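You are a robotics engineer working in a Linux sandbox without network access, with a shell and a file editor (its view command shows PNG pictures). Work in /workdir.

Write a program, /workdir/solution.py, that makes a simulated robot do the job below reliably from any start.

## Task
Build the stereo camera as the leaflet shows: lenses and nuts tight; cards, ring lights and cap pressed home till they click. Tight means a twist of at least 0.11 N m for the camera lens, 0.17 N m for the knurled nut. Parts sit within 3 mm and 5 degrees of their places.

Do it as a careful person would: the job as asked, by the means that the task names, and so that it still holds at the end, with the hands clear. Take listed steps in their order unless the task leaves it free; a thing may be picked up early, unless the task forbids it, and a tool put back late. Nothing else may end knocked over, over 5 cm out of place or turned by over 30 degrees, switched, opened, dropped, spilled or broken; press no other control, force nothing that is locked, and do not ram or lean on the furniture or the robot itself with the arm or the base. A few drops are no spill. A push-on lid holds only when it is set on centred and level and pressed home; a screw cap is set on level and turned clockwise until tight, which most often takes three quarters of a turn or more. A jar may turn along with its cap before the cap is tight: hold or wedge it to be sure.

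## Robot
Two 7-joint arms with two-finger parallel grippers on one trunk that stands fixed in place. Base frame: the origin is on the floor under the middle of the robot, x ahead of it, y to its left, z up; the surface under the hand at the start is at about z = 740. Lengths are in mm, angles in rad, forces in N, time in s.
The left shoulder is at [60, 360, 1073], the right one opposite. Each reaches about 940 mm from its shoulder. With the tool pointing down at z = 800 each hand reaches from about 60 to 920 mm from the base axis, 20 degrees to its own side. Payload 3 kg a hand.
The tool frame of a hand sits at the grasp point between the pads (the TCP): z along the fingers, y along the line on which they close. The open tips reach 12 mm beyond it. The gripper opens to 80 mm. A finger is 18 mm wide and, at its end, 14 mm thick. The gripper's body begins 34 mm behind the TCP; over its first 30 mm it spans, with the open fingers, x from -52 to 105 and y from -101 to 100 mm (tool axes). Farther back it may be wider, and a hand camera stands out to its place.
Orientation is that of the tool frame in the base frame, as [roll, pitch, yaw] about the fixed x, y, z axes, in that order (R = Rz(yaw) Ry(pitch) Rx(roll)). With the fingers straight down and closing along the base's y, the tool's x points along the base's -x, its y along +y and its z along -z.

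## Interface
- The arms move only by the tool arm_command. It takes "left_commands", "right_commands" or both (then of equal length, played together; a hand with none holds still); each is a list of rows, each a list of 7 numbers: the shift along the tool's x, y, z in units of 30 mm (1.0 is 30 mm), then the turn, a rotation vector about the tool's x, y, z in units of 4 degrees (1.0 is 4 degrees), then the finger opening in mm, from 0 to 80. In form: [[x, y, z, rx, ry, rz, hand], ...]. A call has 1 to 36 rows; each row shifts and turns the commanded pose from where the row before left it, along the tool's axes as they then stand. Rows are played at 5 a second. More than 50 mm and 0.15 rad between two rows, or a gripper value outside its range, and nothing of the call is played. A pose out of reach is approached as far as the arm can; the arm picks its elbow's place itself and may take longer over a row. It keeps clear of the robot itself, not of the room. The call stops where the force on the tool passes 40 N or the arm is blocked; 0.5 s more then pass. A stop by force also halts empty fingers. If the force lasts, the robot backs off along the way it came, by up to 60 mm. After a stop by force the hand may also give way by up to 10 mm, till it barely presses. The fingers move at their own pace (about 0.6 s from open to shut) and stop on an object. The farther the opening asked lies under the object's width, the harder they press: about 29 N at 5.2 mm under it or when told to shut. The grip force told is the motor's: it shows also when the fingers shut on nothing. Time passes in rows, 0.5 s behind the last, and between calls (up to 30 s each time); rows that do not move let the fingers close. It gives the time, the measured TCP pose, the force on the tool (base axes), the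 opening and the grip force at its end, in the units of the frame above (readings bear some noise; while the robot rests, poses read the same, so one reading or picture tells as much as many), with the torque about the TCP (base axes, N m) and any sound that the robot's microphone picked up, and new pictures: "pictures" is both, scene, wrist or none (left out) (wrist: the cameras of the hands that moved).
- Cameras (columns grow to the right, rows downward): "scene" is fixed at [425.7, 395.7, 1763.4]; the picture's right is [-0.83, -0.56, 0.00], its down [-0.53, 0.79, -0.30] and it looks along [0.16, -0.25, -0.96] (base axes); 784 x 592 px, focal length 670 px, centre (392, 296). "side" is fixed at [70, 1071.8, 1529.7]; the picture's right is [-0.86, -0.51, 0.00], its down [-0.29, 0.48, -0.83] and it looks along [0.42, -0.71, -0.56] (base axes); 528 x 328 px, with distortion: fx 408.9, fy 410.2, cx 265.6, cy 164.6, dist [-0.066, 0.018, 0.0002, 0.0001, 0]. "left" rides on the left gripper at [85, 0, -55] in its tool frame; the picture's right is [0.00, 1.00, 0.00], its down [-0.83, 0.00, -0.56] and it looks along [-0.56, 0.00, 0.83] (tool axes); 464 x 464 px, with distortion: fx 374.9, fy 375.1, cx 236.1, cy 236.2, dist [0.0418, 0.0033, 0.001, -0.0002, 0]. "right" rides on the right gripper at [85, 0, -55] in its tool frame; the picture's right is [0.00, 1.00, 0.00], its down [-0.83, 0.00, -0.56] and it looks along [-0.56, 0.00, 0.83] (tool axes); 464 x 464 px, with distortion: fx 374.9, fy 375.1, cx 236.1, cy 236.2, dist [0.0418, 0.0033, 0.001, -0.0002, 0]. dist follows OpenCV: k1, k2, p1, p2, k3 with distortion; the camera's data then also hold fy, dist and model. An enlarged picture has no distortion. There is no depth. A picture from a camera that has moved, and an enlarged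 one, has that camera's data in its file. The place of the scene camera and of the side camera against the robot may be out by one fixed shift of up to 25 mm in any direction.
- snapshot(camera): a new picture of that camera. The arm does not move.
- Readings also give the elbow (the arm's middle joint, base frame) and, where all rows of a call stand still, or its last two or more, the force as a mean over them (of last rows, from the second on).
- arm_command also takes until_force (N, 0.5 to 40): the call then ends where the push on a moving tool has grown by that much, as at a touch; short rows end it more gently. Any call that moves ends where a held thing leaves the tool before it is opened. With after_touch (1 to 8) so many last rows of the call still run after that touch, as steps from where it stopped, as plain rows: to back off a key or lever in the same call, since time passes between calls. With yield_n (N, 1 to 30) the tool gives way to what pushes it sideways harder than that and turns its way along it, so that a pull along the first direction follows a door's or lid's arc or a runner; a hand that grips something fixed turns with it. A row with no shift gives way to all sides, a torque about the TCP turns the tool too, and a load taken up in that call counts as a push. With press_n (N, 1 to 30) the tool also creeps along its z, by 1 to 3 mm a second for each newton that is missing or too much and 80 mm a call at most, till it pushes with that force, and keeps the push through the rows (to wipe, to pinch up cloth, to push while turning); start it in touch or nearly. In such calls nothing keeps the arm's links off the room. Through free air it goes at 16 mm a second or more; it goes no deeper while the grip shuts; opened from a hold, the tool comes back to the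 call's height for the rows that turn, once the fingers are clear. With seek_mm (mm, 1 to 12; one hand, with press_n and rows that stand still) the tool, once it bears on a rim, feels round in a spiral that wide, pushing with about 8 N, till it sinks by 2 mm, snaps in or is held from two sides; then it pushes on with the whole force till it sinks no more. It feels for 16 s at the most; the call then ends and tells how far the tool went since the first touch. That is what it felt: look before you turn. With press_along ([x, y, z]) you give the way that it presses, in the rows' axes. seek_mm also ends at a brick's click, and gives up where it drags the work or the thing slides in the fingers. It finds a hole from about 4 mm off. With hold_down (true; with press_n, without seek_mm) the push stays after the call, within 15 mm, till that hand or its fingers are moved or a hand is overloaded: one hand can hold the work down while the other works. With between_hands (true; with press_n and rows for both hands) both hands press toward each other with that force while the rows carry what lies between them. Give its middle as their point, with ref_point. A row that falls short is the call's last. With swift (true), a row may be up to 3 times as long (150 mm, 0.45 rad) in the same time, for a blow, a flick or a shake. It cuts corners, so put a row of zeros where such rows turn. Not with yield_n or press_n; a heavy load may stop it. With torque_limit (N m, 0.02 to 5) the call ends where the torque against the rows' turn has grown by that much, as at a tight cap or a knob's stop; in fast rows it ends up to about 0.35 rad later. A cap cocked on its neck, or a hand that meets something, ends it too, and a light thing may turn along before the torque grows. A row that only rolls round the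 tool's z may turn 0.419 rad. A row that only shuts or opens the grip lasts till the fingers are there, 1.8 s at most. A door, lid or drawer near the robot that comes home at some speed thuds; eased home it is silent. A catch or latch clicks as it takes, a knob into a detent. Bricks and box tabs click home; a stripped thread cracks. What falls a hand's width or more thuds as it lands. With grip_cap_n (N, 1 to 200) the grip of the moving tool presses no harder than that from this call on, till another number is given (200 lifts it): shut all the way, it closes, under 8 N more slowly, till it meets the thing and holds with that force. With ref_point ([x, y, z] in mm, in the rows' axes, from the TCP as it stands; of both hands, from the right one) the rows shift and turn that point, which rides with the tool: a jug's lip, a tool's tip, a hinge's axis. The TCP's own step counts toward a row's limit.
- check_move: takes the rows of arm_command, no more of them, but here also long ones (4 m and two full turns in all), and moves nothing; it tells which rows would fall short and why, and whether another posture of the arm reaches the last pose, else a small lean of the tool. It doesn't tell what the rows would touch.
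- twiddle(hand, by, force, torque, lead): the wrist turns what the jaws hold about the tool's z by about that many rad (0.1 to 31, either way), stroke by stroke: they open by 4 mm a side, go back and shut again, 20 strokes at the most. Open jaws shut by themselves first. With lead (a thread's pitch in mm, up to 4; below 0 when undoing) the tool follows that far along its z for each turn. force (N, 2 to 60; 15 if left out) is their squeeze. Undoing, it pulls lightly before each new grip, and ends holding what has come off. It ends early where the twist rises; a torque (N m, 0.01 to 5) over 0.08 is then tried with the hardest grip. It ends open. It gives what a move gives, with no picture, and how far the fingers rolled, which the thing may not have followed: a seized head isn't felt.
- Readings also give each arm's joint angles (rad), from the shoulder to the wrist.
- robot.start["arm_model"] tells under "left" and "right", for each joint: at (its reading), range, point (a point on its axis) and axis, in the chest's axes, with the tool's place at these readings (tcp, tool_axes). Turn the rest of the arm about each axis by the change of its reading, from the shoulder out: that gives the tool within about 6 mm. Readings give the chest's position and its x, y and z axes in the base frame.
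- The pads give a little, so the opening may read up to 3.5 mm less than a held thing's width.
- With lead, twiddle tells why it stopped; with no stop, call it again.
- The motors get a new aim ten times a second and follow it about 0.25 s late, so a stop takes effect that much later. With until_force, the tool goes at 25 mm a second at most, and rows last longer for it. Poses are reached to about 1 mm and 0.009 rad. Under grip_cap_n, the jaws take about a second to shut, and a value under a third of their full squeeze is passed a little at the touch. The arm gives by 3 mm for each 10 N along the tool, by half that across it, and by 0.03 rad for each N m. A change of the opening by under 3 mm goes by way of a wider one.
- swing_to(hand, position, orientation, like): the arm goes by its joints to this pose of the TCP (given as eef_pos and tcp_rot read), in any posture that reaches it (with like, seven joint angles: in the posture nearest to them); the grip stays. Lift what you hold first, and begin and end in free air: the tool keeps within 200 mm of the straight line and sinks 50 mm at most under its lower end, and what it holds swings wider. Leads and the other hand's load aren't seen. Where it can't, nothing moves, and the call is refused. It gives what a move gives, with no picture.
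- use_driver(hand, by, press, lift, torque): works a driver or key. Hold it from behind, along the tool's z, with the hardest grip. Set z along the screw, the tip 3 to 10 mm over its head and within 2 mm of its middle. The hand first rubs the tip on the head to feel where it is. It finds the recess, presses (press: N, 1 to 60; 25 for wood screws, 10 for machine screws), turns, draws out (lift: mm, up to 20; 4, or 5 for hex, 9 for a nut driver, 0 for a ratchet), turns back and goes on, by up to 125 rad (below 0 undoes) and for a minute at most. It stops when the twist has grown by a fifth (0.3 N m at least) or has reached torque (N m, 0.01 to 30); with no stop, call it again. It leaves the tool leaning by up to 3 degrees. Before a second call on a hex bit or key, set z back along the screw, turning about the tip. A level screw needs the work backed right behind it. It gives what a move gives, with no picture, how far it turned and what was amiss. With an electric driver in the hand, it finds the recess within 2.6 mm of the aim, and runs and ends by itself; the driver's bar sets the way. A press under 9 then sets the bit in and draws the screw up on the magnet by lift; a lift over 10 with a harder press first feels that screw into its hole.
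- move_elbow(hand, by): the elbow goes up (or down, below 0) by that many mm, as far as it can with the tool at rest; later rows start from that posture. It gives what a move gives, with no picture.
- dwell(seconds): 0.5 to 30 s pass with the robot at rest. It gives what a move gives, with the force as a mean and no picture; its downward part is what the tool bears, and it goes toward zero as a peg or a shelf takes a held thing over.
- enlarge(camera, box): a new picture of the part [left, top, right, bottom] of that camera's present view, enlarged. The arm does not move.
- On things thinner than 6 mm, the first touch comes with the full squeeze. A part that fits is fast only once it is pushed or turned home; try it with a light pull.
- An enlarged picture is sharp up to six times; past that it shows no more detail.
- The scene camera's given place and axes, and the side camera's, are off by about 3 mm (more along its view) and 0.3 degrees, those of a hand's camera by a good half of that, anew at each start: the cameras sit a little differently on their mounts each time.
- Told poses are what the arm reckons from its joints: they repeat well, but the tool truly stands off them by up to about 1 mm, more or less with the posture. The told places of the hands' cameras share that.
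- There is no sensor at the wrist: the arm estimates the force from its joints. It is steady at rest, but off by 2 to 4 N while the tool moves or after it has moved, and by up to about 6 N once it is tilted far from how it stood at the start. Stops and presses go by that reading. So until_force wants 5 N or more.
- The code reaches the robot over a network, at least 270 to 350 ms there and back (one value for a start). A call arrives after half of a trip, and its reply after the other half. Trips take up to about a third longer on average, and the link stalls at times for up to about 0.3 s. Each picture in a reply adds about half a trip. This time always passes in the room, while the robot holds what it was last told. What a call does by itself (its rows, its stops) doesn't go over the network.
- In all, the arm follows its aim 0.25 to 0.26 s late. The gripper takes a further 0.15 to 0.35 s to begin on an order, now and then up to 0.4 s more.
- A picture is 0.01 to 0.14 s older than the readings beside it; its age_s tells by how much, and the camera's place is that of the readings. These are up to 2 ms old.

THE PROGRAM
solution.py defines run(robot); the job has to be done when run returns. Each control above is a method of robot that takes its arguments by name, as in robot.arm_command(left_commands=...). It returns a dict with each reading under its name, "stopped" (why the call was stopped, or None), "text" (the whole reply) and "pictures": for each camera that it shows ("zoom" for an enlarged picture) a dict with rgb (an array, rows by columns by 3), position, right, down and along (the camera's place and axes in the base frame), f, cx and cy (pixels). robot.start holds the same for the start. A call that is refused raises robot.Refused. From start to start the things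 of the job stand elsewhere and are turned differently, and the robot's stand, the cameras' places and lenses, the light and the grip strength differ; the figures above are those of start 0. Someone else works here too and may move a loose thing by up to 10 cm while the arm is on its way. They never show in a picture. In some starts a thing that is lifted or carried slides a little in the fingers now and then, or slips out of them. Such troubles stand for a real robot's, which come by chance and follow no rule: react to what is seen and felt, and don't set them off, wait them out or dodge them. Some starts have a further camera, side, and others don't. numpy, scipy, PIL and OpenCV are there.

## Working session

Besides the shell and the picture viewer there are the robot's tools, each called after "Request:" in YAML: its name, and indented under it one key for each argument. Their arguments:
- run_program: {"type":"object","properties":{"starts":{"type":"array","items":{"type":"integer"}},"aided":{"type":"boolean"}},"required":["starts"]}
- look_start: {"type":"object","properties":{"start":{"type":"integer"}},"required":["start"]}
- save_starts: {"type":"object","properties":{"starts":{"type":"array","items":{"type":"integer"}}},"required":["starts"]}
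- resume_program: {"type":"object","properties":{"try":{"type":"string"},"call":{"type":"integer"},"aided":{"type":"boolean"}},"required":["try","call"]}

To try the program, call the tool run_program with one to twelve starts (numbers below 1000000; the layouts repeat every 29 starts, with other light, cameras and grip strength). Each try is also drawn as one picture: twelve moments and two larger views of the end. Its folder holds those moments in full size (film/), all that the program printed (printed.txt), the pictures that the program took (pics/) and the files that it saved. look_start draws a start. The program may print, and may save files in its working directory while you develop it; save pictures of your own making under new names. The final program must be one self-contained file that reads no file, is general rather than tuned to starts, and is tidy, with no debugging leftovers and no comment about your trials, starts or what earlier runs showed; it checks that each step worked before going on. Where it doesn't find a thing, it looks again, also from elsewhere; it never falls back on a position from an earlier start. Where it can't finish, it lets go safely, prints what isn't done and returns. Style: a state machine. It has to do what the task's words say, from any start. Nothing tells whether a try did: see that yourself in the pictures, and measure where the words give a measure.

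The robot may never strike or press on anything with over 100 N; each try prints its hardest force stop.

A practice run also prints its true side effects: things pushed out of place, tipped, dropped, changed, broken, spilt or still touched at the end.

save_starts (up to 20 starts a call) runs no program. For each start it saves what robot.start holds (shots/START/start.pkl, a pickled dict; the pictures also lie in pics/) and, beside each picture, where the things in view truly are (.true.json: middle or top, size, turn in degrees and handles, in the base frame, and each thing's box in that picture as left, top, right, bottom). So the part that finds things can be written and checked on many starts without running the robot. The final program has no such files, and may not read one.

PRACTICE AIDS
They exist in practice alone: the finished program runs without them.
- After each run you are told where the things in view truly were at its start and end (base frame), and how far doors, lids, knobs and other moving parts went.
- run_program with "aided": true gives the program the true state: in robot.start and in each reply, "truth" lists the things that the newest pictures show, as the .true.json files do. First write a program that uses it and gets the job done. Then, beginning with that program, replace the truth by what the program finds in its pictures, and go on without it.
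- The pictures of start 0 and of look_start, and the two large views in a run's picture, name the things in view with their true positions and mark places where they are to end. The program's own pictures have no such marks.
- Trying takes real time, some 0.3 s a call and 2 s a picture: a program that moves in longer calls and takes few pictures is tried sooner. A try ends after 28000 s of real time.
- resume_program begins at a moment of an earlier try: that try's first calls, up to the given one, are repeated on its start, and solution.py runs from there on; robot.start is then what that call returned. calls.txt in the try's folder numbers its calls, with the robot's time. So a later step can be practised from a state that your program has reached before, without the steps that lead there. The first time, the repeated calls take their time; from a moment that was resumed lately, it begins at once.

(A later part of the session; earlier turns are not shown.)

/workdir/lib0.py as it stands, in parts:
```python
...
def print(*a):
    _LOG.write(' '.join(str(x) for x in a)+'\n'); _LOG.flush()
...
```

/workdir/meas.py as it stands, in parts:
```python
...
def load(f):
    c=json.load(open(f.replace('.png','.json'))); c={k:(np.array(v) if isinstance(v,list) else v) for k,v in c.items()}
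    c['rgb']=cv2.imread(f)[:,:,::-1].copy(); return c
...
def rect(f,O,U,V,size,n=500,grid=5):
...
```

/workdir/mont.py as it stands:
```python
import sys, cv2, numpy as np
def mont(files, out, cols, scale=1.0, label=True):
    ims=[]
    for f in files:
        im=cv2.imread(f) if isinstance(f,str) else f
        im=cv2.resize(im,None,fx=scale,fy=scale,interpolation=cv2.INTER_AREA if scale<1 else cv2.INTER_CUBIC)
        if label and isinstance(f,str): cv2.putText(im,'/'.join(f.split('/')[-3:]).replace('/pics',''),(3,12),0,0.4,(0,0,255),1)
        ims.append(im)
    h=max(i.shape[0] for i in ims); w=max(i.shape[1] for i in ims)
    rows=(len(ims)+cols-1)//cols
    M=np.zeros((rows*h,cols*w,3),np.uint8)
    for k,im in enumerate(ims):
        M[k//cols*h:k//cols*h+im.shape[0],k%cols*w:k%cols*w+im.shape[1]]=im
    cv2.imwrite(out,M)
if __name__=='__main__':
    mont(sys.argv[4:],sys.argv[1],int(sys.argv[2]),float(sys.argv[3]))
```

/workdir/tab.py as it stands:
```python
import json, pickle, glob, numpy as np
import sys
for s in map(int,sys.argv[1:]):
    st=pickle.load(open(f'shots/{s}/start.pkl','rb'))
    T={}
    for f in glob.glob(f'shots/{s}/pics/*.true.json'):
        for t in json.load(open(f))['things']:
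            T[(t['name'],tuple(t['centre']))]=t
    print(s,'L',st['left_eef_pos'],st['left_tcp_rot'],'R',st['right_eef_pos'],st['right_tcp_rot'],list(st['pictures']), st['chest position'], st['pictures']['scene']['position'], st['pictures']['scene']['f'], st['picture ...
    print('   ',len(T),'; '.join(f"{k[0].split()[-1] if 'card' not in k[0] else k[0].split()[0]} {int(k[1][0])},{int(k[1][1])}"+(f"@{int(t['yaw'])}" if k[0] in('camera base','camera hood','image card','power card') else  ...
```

```bash
cd /workdir
cat > viewdata.py <<'EOF'
import pickle,sys,numpy as np,cv2
from mont import mont
d=pickle.load(open('runs/009_start%s/data.pkl'%sys.argv[1],'rb'))
ims=[]
for tag,h,q,p in d['pics']:
    if (tag=='survey')==(sys.argv[2]=='s'):
        im=p['rgb'][:,:,::-1].copy(); cv2.putText(im,tag[-8:]+' %d'%p['f'],(5,20),0,.7,(255,0,255),2); ims.append(im)
mont(ims,'v/m.png',int(sys.argv[3]),float(sys.argv[4]))
EOF
python3 viewdata.py 3 c 5 0.68; cat collect1.py | head -60
```

```text
import numpy as np, cv2, pickle
from scipy.spatial.transform import Rotation as Rot
LOG=open('log.txt','w')
def log(*a): LOG.write(' '.join(str(x) for x in a)+'\n'); LOG.flush()
def down(yaw=0,tilt=0):
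    return Rot.from_euler('z',yaw,degrees=True).as_matrix()@np.diag([-1.,1,-1])@Rot.from_euler('y',tilt,degrees=True).as_matrix()
SH={'left':np.array([60,360,1073.]),'right':np.array([60,-360,1073.])}
def run(robot):
    st=robot.start; data={'truth':{}, 'pics':[]}
    cur={h:np.array([*st[h+'_eef_pos'],0,0.]) for h in SH}
    def see(r):
        for t in r.get('truth',[]): data['truth'][(t['name'],tuple(t['centre']))]=t
    see(st)
    def rows(h,q,n,g=80):
        out=[]; a=cur[h]; q=np.array(q,float)
        for i in range(n):
            p0=a+(q-a)*i/n; p1=a+(q-a)*(i+1)/n; R0=down(*p0[3:]); R1=down(*p1[3:])
            out.append([*map(float,R0.T@(p1[:3]-p0[:3])/30),*map(float,Rot.from_matrix(R0.T@R1).as_rotvec(degrees=True)/4),g])
        cur[h]=q; return out+[[0,0,0,0,0,0,g]]
    def go(swift=True,**t):
        n=max(max(np.linalg.norm(np.array(q[:3])-cur[h][:3])/(80 if swift else 48),np.linalg.norm(np.array(q[3:])-cur[h][3:])/(18 if swift else 8.4)) for h,q in t.items()); n=max(1,int(np.ceil(n)))
        r=robot.arm_command(**{h+'_commands':rows(h,q,n) for h,q in t.items()},swift=swift)
        for h,q in t.items():
            e=Rot.from_matrix(Rot.from_euler('xyz',r[h+'_tcp_rot']).as_matrix()@down(*q[3:]).T).as_rotvec(degrees=True)
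            log(h,n,r['t'],np.round(q,1),'err',np.round(np.array(r[h+'_eef_pos'])-q[:3],1),np.round(e,2),r['stopped'],r[h+'_joint angles'],r.get(h+' joints allow a turn about the tool\'s z of'))
        return r
    def pic(h,tag,box):
        r=robot.enlarge(camera=h,box=box); see(r); data['pics'].append((tag,h,cur[h].copy(),r['pictures']['zoom']))
    go(left=[620,480,1150,0,20],right=[620,-100,1150,0,20])
    pic('left','survey',[0,0,464,464]); pic('right','survey',[0,0,464,464])
    go(left=[620,180,1150,0,20],right=[620,-340,1150,0,20])
    pic('left','survey',[0,0,464,464]); pic('right','survey',[0,0,464,464])
    go(left=[450,450,1000,0,0],right=[450,-450,1000,0,0])
    T=list(data['truth'].values())
    for h in SH:
        done=set()
        for t in T:
            c=np.array(t['centre']); d=c[:2]-SH[h][:2]
            if t['name'] in done or np.linalg.norm(d)>780 or (min(SH,key=lambda k:np.linalg.norm(c-SH[k]))!=h and t['name']!='camera base'): continue
            done.add(t['name']); rad=np.degrees(np.arctan2(d[1],d[0]))
            y=(t['yaw']-rad+90)%180-90+rad
            if 'card' in t['name']: y=0
            if t['name']=='camera base':
                for dy in (-80,0,80):
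                    go(**{h:[c[0],c[1],900,rad+dy,0]}); pic(h,'cal',[96,36,376,316])
                continue
            z=c[2]+75 if 'hood' not in t['name'] else 920
            go(**{h:[*cur[h][:2],890,*cur[h][3:]]}); go(**{h:[c[0],c[1],890,y,0]})
            go(**{h:[c[0],c[1],z,y,0]}); pic(h,t['name'],[146,140,326,320] if 'hood' not in t['name'] else [0,0,464,464])
        go(**{h:[*cur[h][:2],950,*cur[h][3:]]}); go(**{h:[450,450*np.sign(SH[h][1]),1000,0,0]})
    pickle.dump(data,open('data.pkl','wb'))
```

View /workdir/v/m.png

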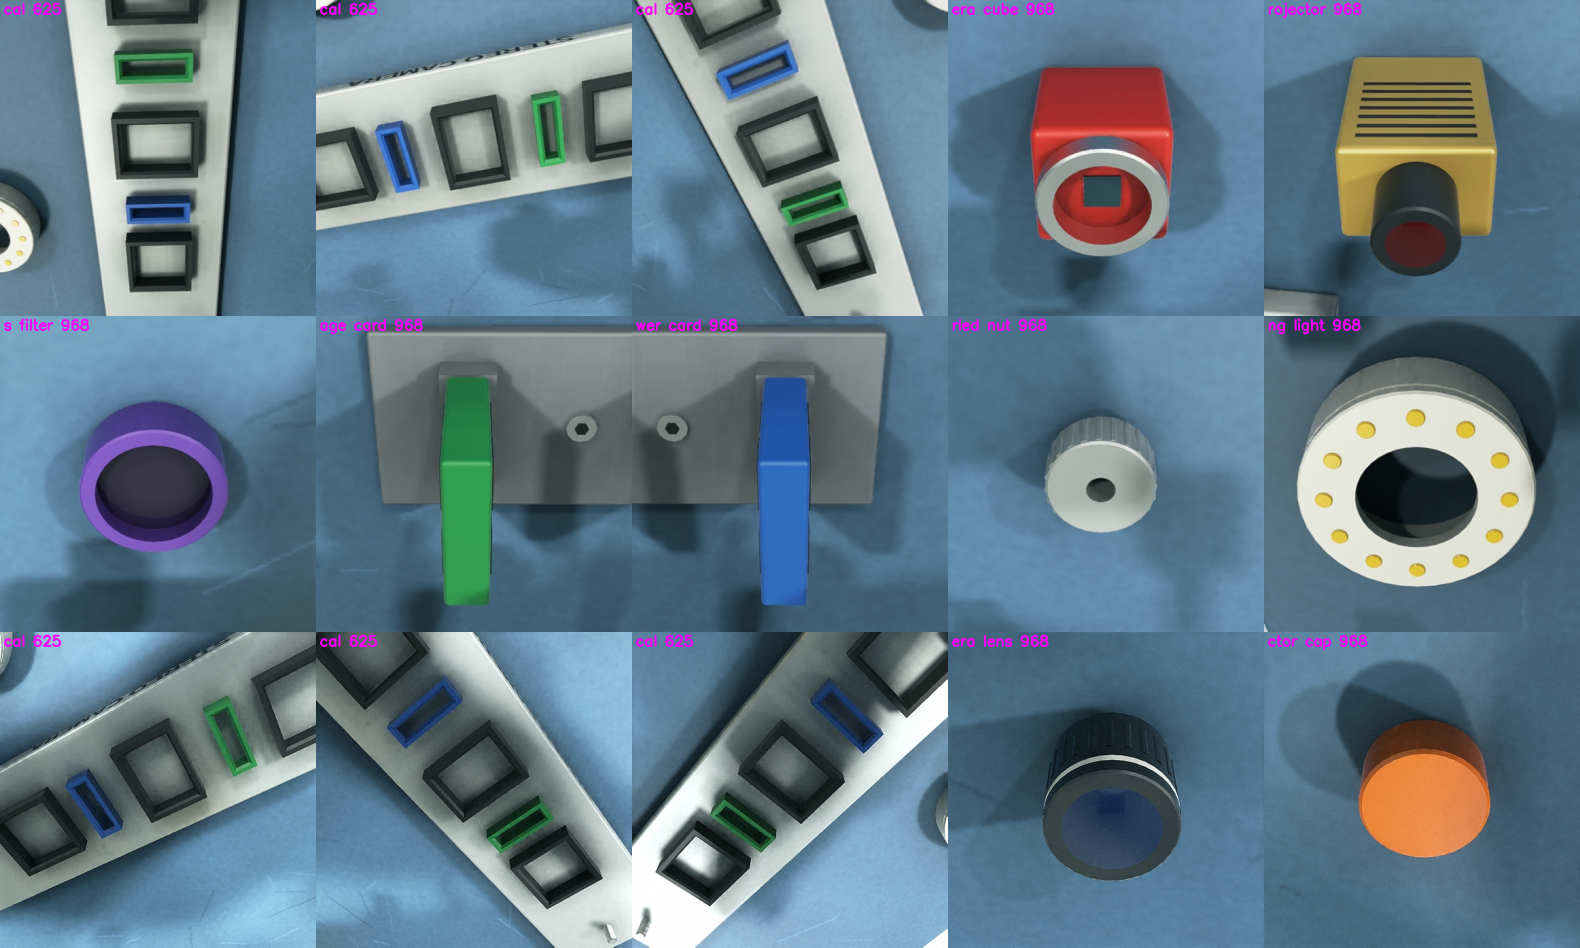

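```bash
cd /workdir && python3 - <<'EOF'
import pickle,sys,numpy as np,cv2
from mont import mont
ims=[]
for s in (3,6,16):
    d=pickle.load(open('runs/009_start%s/data.pkl'%s,'rb'))
    ims+=[p['rgb'][:,:,::-1].copy() for tag,h,q,p in d['pics'] if tag=='survey']
mont(ims,'v/m.png',4,0.9)
EOF
python3 tab.py 4 5 6 7 8 9 10 11 12 13 14 15 16 17 18 19 | grep base | sed -e 's/{.*//; s/@-90//g'
```

```text
    16 base 680,50; cube 547,12; cube 636,334; hood 864,83@-73; lens 585,-290; lens 605,16; image 775,310; nut 550,181; nut 908,389; filter 669,-210; filter 683,-404; projector 875,328; power 775,370; cap 727,-197; light 553,-78; light 835,-240 
    16 base 640,46@82; cube 778,406; cube 915,325; hood 841,36@-97; lens 586,-406; lens 800,-221; image 825,260; nut 679,369; nut 877,420; filter 616,-188; filter 738,3; projector 682,251; power 825,320; cap 856,-396; light 735,-242; light 781,-326 
    16 base 716,170@-178; cube 514,407; cube 601,447; hood 817,-89@99; lens 550,-283; lens 551,-66; image 725,360; nut 584,506; nut 674,274; filter 488,7; filter 616,-167; projector 643,344; power 725,420; cap 477,-165; light 630,-65; light 704,-332 
    16 base 660,54@-89; cube 571,488; cube 604,290; hood 778,35@90; lens 775,-258; lens 886,-179; image 775,260; nut 665,373; nut 888,264; filter 552,-128; filter 573,-437; projector 715,515; power 775,320; cap 818,-194; light 641,-314; light 903,-278 
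    16 base 614,-142@-94; cube 520,47; cube 624,348; hood 771,80@78; lens 745,-226; lens 782,-344; image 725,260; nut 522,170; nut 735,405; filter 510,-438; filter 552,-381; projector 538,282; power 725,320; cap 699,-347; light 507,-53; light 808,-280 
    16 base 727,103@-89; cube 509,408; cube 635,236; hood 870,221@-95; lens 548,-296; lens 806,12; image 775,410; nut 523,500; nut 714,326; filter 665,-158; filter 755,-116; projector 568,277; power 775,470; cap 686,-280; light 563,49; light 591,-121 
    16 base 589,37@-89; cube 454,84; cube 578,299; hood 691,72@-87; lens 606,-253; lens 679,-324; image 675,310; nut 493,374; nut 651,456; filter 508,-6; filter 775,-12; projector 746,287; power 675,370; cap 426,-27; light 440,-120; light 730,-150 
    16 base 734,41; cube 657,152; cube 674,356; hood 882,66@95; lens 717,-215; lens 867,-304; image 825,310; nut 593,172; nut 597,252; filter 600,-300; filter 628,-240; projector 921,411; power 825,370; cap 787,-343; light 617,-4; light 825,-221 
    16 base 603,144@-78; cube 619,529; cube 730,557; hood 737,93@-98; lens 699,-150; lens 748,-235; image 725,410; nut 474,140; nut 691,351; filter 601,-304; filter 837,59; projector 790,507; power 725,470; cap 484,52; light 511,-119; light 792,-130 
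    16 base 588,37@-73; cube 533,345; cube 819,274; hood 776,54; lens 468,58; lens 600,-178; image 725,310; nut 574,242; nut 643,283; filter 556,-443; filter 726,-139; projector 714,124; power 725,370; cap 786,-146; light 543,-297; light 715,-352 
    16 base 583,170@93; cube 519,419; cube 692,305; hood 776,114@-88; lens 650,-196; lens 673,-53; image 775,360; nut 690,365; nut 860,220; filter 762,-258; filter 843,-302; projector 797,540; power 775,420; cap 620,-137; light 748,-187; light 891,130 
    16 base 685,78@92; cube 606,180; cube 845,264; hood 867,-53@91; lens 550,30; lens 621,-269; image 775,260; nut 528,95; nut 722,418; filter 678,-312; filter 750,-248; projector 652,351; power 775,320; cap 667,-168; light 627,-452; light 779,-105 
    16 base 713,119@-83; cube 681,381; cube 738,480; hood 915,142@108; lens 615,-203; lens 873,-59; image 825,410; nut 617,268; nut 662,518; filter 586,134; filter 648,-101; projector 624,414; power 825,470; cap 695,-200; light 572,8; light 643,-336 
    16 base 606,1@-95; cube 559,297; cube 582,236; hood 733,-84@-82; lens 481,15; lens 499,-426; image 725,260; nut 611,423; nut 830,145; filter 537,-355; filter 845,-134; projector 565,360; power 725,320; cap 607,-361; light 455,-102; light 807,-327 
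    16 base 613,-29@-95; cube 607,249; cube 835,184; hood 711,42@-91; lens 497,-83; lens 613,-267; image 725,310; nut 614,169; nut 621,325; filter 507,-236; filter 819,56; projector 830,328; power 725,370; cap 800,-29; light 741,-291; light 811,-117 
    16 base 624,138@91; cube 514,9; cube 534,326; hood 764,178@-103; lens 645,-182; lens 832,-117; image 725,360; nut 483,174; nut 581,488; filter 691,-69; filter 736,-239; projector 480,384; power 725,420; cap 568,-117; light 491,-153; light 806,-29 
```

View /workdir/v/m.png

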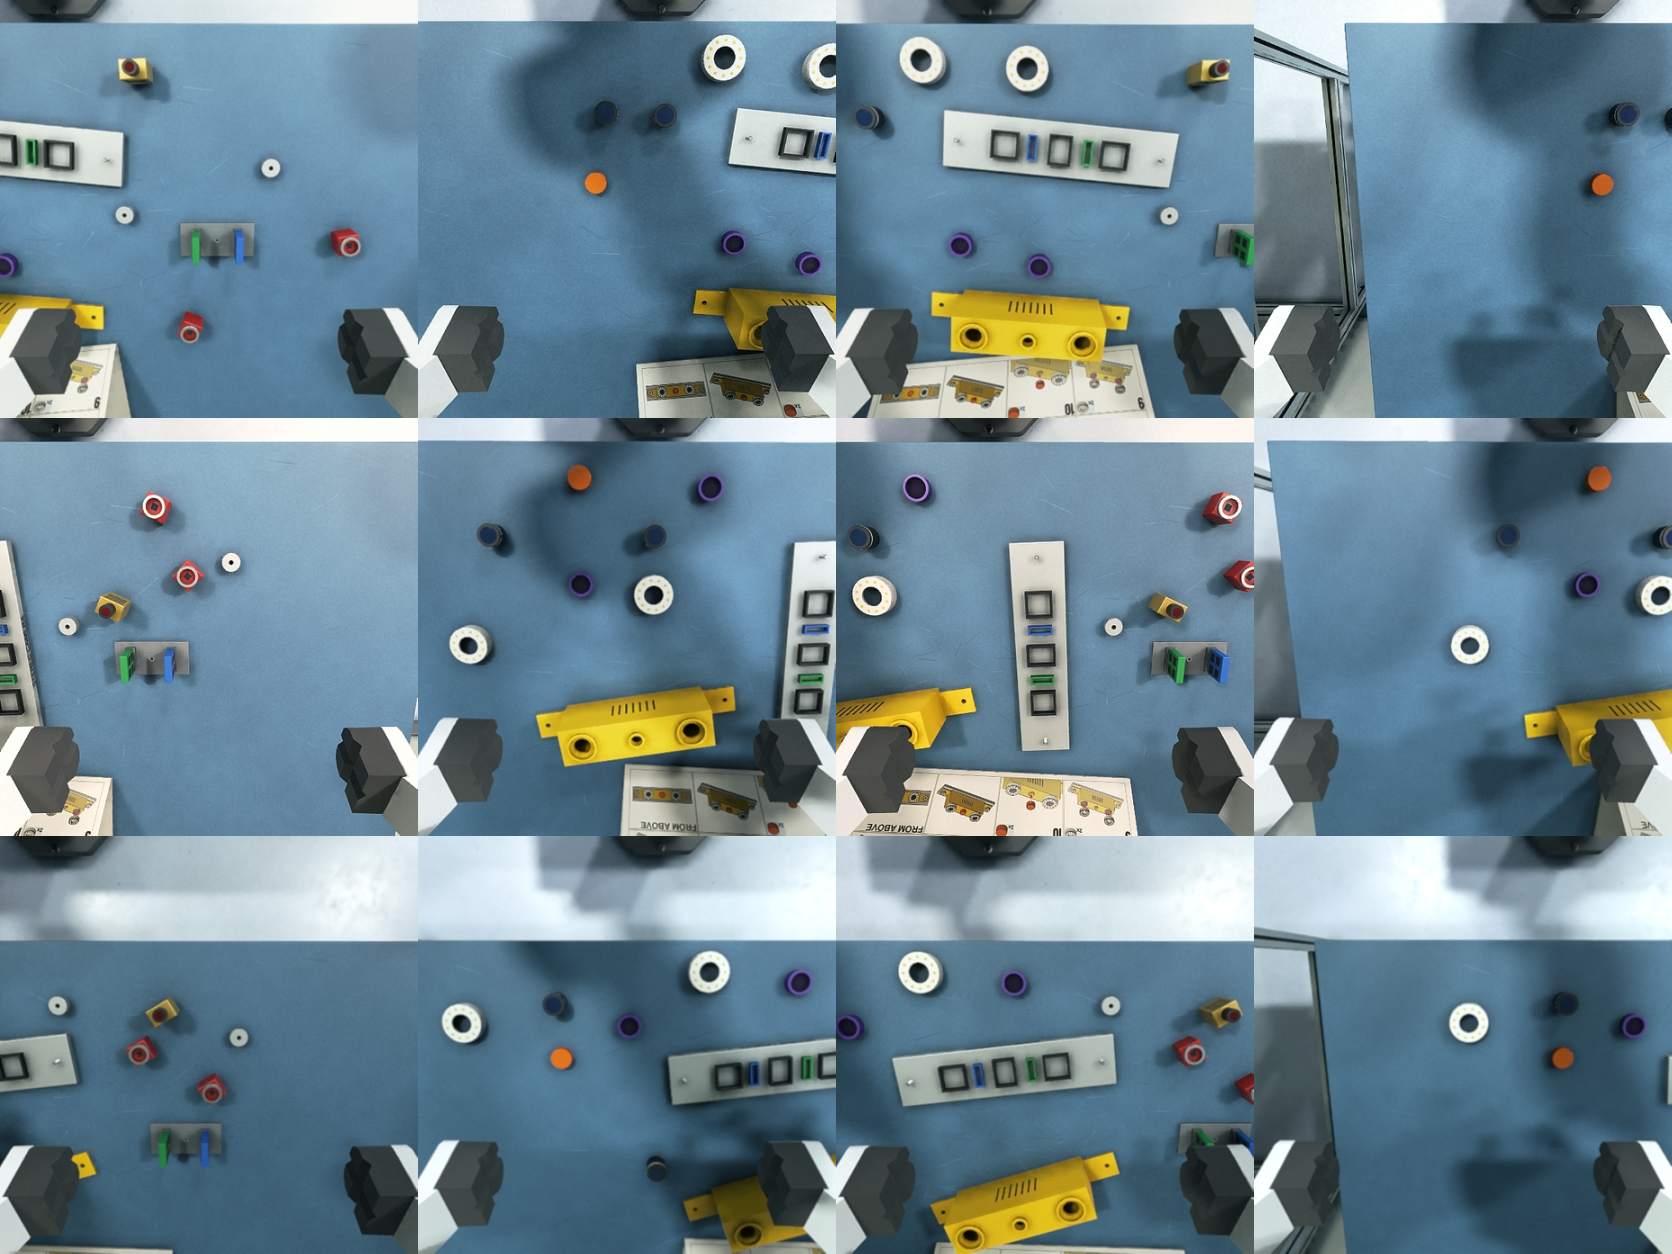

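```bash
cd /workdir && python3 - <<'EOF'
import pickle,numpy as np,cv2,json
from meas import *
def tri(a,b):
    s=cv2.SIFT_create(); G=lambda c:cv2.resize(cv2.cvtColor(c['rgb'],cv2.COLOR_RGB2GRAY),None,fx=2,fy=2,interpolation=cv2.INTER_CUBIC)
    ka,da=s.detectAndCompute(G(a),None); kb,db=s.detectAndCompute(G(b),None); out=[]
    for m,n in cv2.BFMatcher().knnMatch(da,db,k=2):
        if m.distance<.8*n.distance:
            ds=[]
            for c,p in ((a,ka[m.queryIdx].pt),(b,kb[m.trainIdx].pt)):
                d=np.array(c['along'])+np.array(c['right'])*(p[0]/2-c['cx'])/c['f']+np.array(c['down'])*(p[1]/2-c['cy'])/c['f']; ds.append(d/np.linalg.norm(d))
            pa,pb=np.array(a['position']),np.array(b['position'])
            t,res,_,_=np.linalg.lstsq(np.c_[ds[0],-ds[1]],pb-pa,rcond=None)
            if res[0]<9: out.append(pa+t[0]*ds[0])
    return np.array(out)
for s in (3,6,1,8):
    d=pickle.load(open('runs/009_start%s/data.pkl'%s,'rb')); V=[p for t,h,q,p in d['pics'] if t=='survey']
    P=np.vstack([x for x in (tri(V[1],V[2]),tri(V[0],V[2])) if len(x)]); P=P[(P[:,0]>870)&(P[:,2]>730)&(P[:,2]<900)]
    if len(P)<5: print(s,len(P)); continue
    best=None
    for i in range(500):
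        k=np.random.choice(len(P),3,replace=False); A=np.c_[P[:,:2],np.ones(len(P))]
        try: c=np.linalg.solve(A[k],P[k,2])
        except: continue
        inl=np.abs(A@c-P[:,2])<2
        if best is None or inl.sum()>best.sum(): best=inl
    c=np.linalg.lstsq(A[best],P[best,2],rcond=None)[0]
    print(s,best.sum(),len(P),'slope deg',np.degrees(np.arctan(np.hypot(*c[:2]))).round(1),'dir',np.degrees(np.arctan2(c[1],c[0])).round(1),'x at z740,y100',((740-c[2]-100*c[1])/c[0]).round(),P[best].min(0).round(),P[best].max(0).round())
st=pickle.load(open('shots/0/start.pkl','rb'))
print(st.keys())
for h in ('left',):
    m=st['arm_model'][h]; print(m.keys() if isinstance(m,dict) else type(m))
    print(json.dumps(m)[:1500])
print({k:v for k,v in st['pictures']['left'].items() if k!='rgb'})
print({k:v for k,v in V[0].items() if k!='rgb'})
EOF
```

```text
3 13 25 slope deg 59.4 dir 5.1 x at z740,y100 918.0 [906. -15. 753.] [959. 318. 826.]
6 12 15 slope deg 59.4 dir -2.9 x at z740,y100 918.0 [949. 204. 775.] [973. 296. 817.]
1 27 45 slope deg 60.3 dir 15.4 x at z740,y100 957.0 [908.  74. 759.] [990. 360. 827.]
8 7 8 slope deg 60.0 dir -15.3 x at z740,y100 948.0 [940. -59. 780.] [980. 100. 825.]
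dict_keys(['stopped', 'text', 't', 'left_eef_pos', 'left_tcp_rot', 'left_wrist_force', 'left_wrist_torque', 'left_grip_width', 'left_grip_force', 'left_joint angles', 'left_elbow', 'right_eef_pos', 'right_tcp_rot', 'right_wrist_force', 'right_wrist_torque', 'right_grip_width', 'right_grip_force', 'right_joint angles', 'right_elbow', 'chest position', 'chest axes', 'pictures', 'arm_model'])
dict_keys(['at', 'range', 'point', 'axis', 'slides', 'tcp', 'tool_axes'])
{"at": [0.02775, -0.307, 0.01379, 2.47645, 0.00454, 0.97162, 0.0377], "range": [[-2.86234, 2.86234], [-1.72788, 1.72788], [-2.86234, 2.86234], [0.10472, 3.03687], [-2.86234, 2.86234], [-0.57596, 3.12414], [-3.64774, 2.07694]], "point": [[60.0, 360.0, 0.0], [60.0, 360.0, 0.0], [-35.4, 362.6, 301.2], [43.1, 359.3, 326.2], [406.6, 345.1, 177.9], [406.6, 345.1, 177.9], [494.5, 341.8, 70.9]], "axis": [[0.0, 0.0, -1.0], [0.0277, 0.9996, 0.0], [0.302, -0.0084, -0.9533], [0.0408, 0.9992, 0.0042], [-0.8255, 0.0314, 0.5636], [0.0383, 0.9993, 0.0004], [-0.0004, -0.0004, 1.0]], "slides": [false, false, false, false, false, false, false], "tcp": [494.6, 341.8, -29.1], "tool_axes": [[-1.0, 0.0005, -0.0004], [0.0005, 1.0, 0.0004], [0.0004, 0.0004, -1.0]]}
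{'position': array([ 409.4,  340.8, 1099.6]), 'right': array([0.0015, 1.    , 0.0018]), 'down': array([ 0.827 , -0.0023,  0.5621]), 'along': array([ 5.621e-01,  6.000e-04, -8.270e-01]), 'f': 374.9, 'cx': 236.1, 'cy': 236.2, 'fy': 375.1, 'dist': array([ 0.0418,  0.0033,  0.001 , -0.0002,  0.    ]), 'model': 'radial', 'age_s': 0.102}
{'position': array([ 557.9,  479.3, 1231.8]), 'right': array([3.5e-03, 1.0e+00, 9.0e-04]), 'down': array([ 0.9682, -0.0037,  0.2499]), 'along': array([ 0.25  ,  0.    , -0.9682]), 'f': 380.9, 'cx': 235.8, 'cy': 235.9, 'age_s': 0.04}
```

```bash
cd /workdir && ls runs/005_start0/pics | grep png | tr '\n' ' '; ls runs/007_start0/pics | grep png | tr '\n' ' '; python3 - <<'EOF'
from meas import *
import glob
for f in sorted(glob.glob('runs/005_start0/pics/*.png'))[30:]:
    c=load(f); print(f[-14:],c['position'].round(),c['along'].round(2),round(c['f']))
EOF
tail -22 runs/005_start0/solution.py | cut -c1-220
```

```text
000_left.png 000_right.png 000_scene.png 000_side.png 002_zoom.png 005_zoom.png 007_zoom.png 010_zoom.png 012_zoom.png 015_zoom.png 017_zoom.png 021_zoom.png 024_zoom.png 026_zoom.png 029_zoom.png 032_zoom.png 034_zoom.png 040_zoom.png 042_zoom.png 043_zoom.png 045_left.png 047_left.png 071_left.png 079_zoom.png 082_zoom.png 087_left.png 096_zoom.png 100_zoom.png 105_zoom.png 108_right.png 114_right.png 117_right.png 120_right.png 123_right.png 126_right.png 129_right.png 132_right.png     view('left',[592,382,778],50,0,34,200)
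    view('left',[572,481,756],40,0,34,200)
    b.go('left',[([500,400,1000],down(),80)])
    view('right',[605,-233,770],45,0,34,170)
    view('right',[646,-2,755],45,0,34,170)
    view('right',[538,-28,758],65,0,34,170)
    view('right',[702,-49,754],45,90,34,170)
    view('right',[605,-233,750],55,0,-42,300)
    view('right',[702,-49,747],55,0,-42,420)
    # the hand seen by the other hand
    b.go('right',[([480,-150,1000],down(),80)])
    b.go('left',[([500,180,1000],down(),30)],hold=3)
    R=down(90,-56); cam=np.array([500,-200,1050.]); 
    r=b.go('right',[(cam-R@np.array([85,0,-55.]),R,80)],hold=2); print(r['text'])
    robot.enlarge(camera='right',box=[100,100,372,372])
    r=b.go('left',[([500,180,1000],down(90),30)],hold=3); print(r['text'])
    robot.enlarge(camera='right',box=[100,100,372,372])
    robot.enlarge(camera='right',box=[180,200,300,320])
    robot.snapshot(camera='left')
    r=b.go('left',[([500,180,1000],down(0),0)],hold=3); print(r['text'])
    robot.snapshot(camera='left')
    print(robot.check_move(left_commands=[[-12,0,7,0,0,0,80]]))
```

```bash
cd /workdir && python3 - <<'EOF'
from meas import *
d='runs/005_start0/pics/'
for f in ('040','042','043'):
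    c=load(d+f+'_zoom.png'); print(f,c['position'].round(),c['along'].round(2),round(c['f']))
ims=[rect(d+'040_zoom.png',[500,180,1060],[1,0,0],[0,0,-1],260,n=520),rect(d+'042_zoom.png',[500,180,1060],[1,0,0],[0,0,-1],260,n=520),rect(d+'043_zoom.png',[500,180,1020],[1,0,0],[0,0,-1],104,n=520)]
mont(ims,'v/m.png',3)
EOF
```

```text
040 [ 499. -200. 1050.] [0.01 1.   0.01] 643
042 [ 499. -200. 1050.] [0.01 1.   0.01] 643
043 [ 499. -200. 1050.] [0.01 1.   0.01] 1451
```

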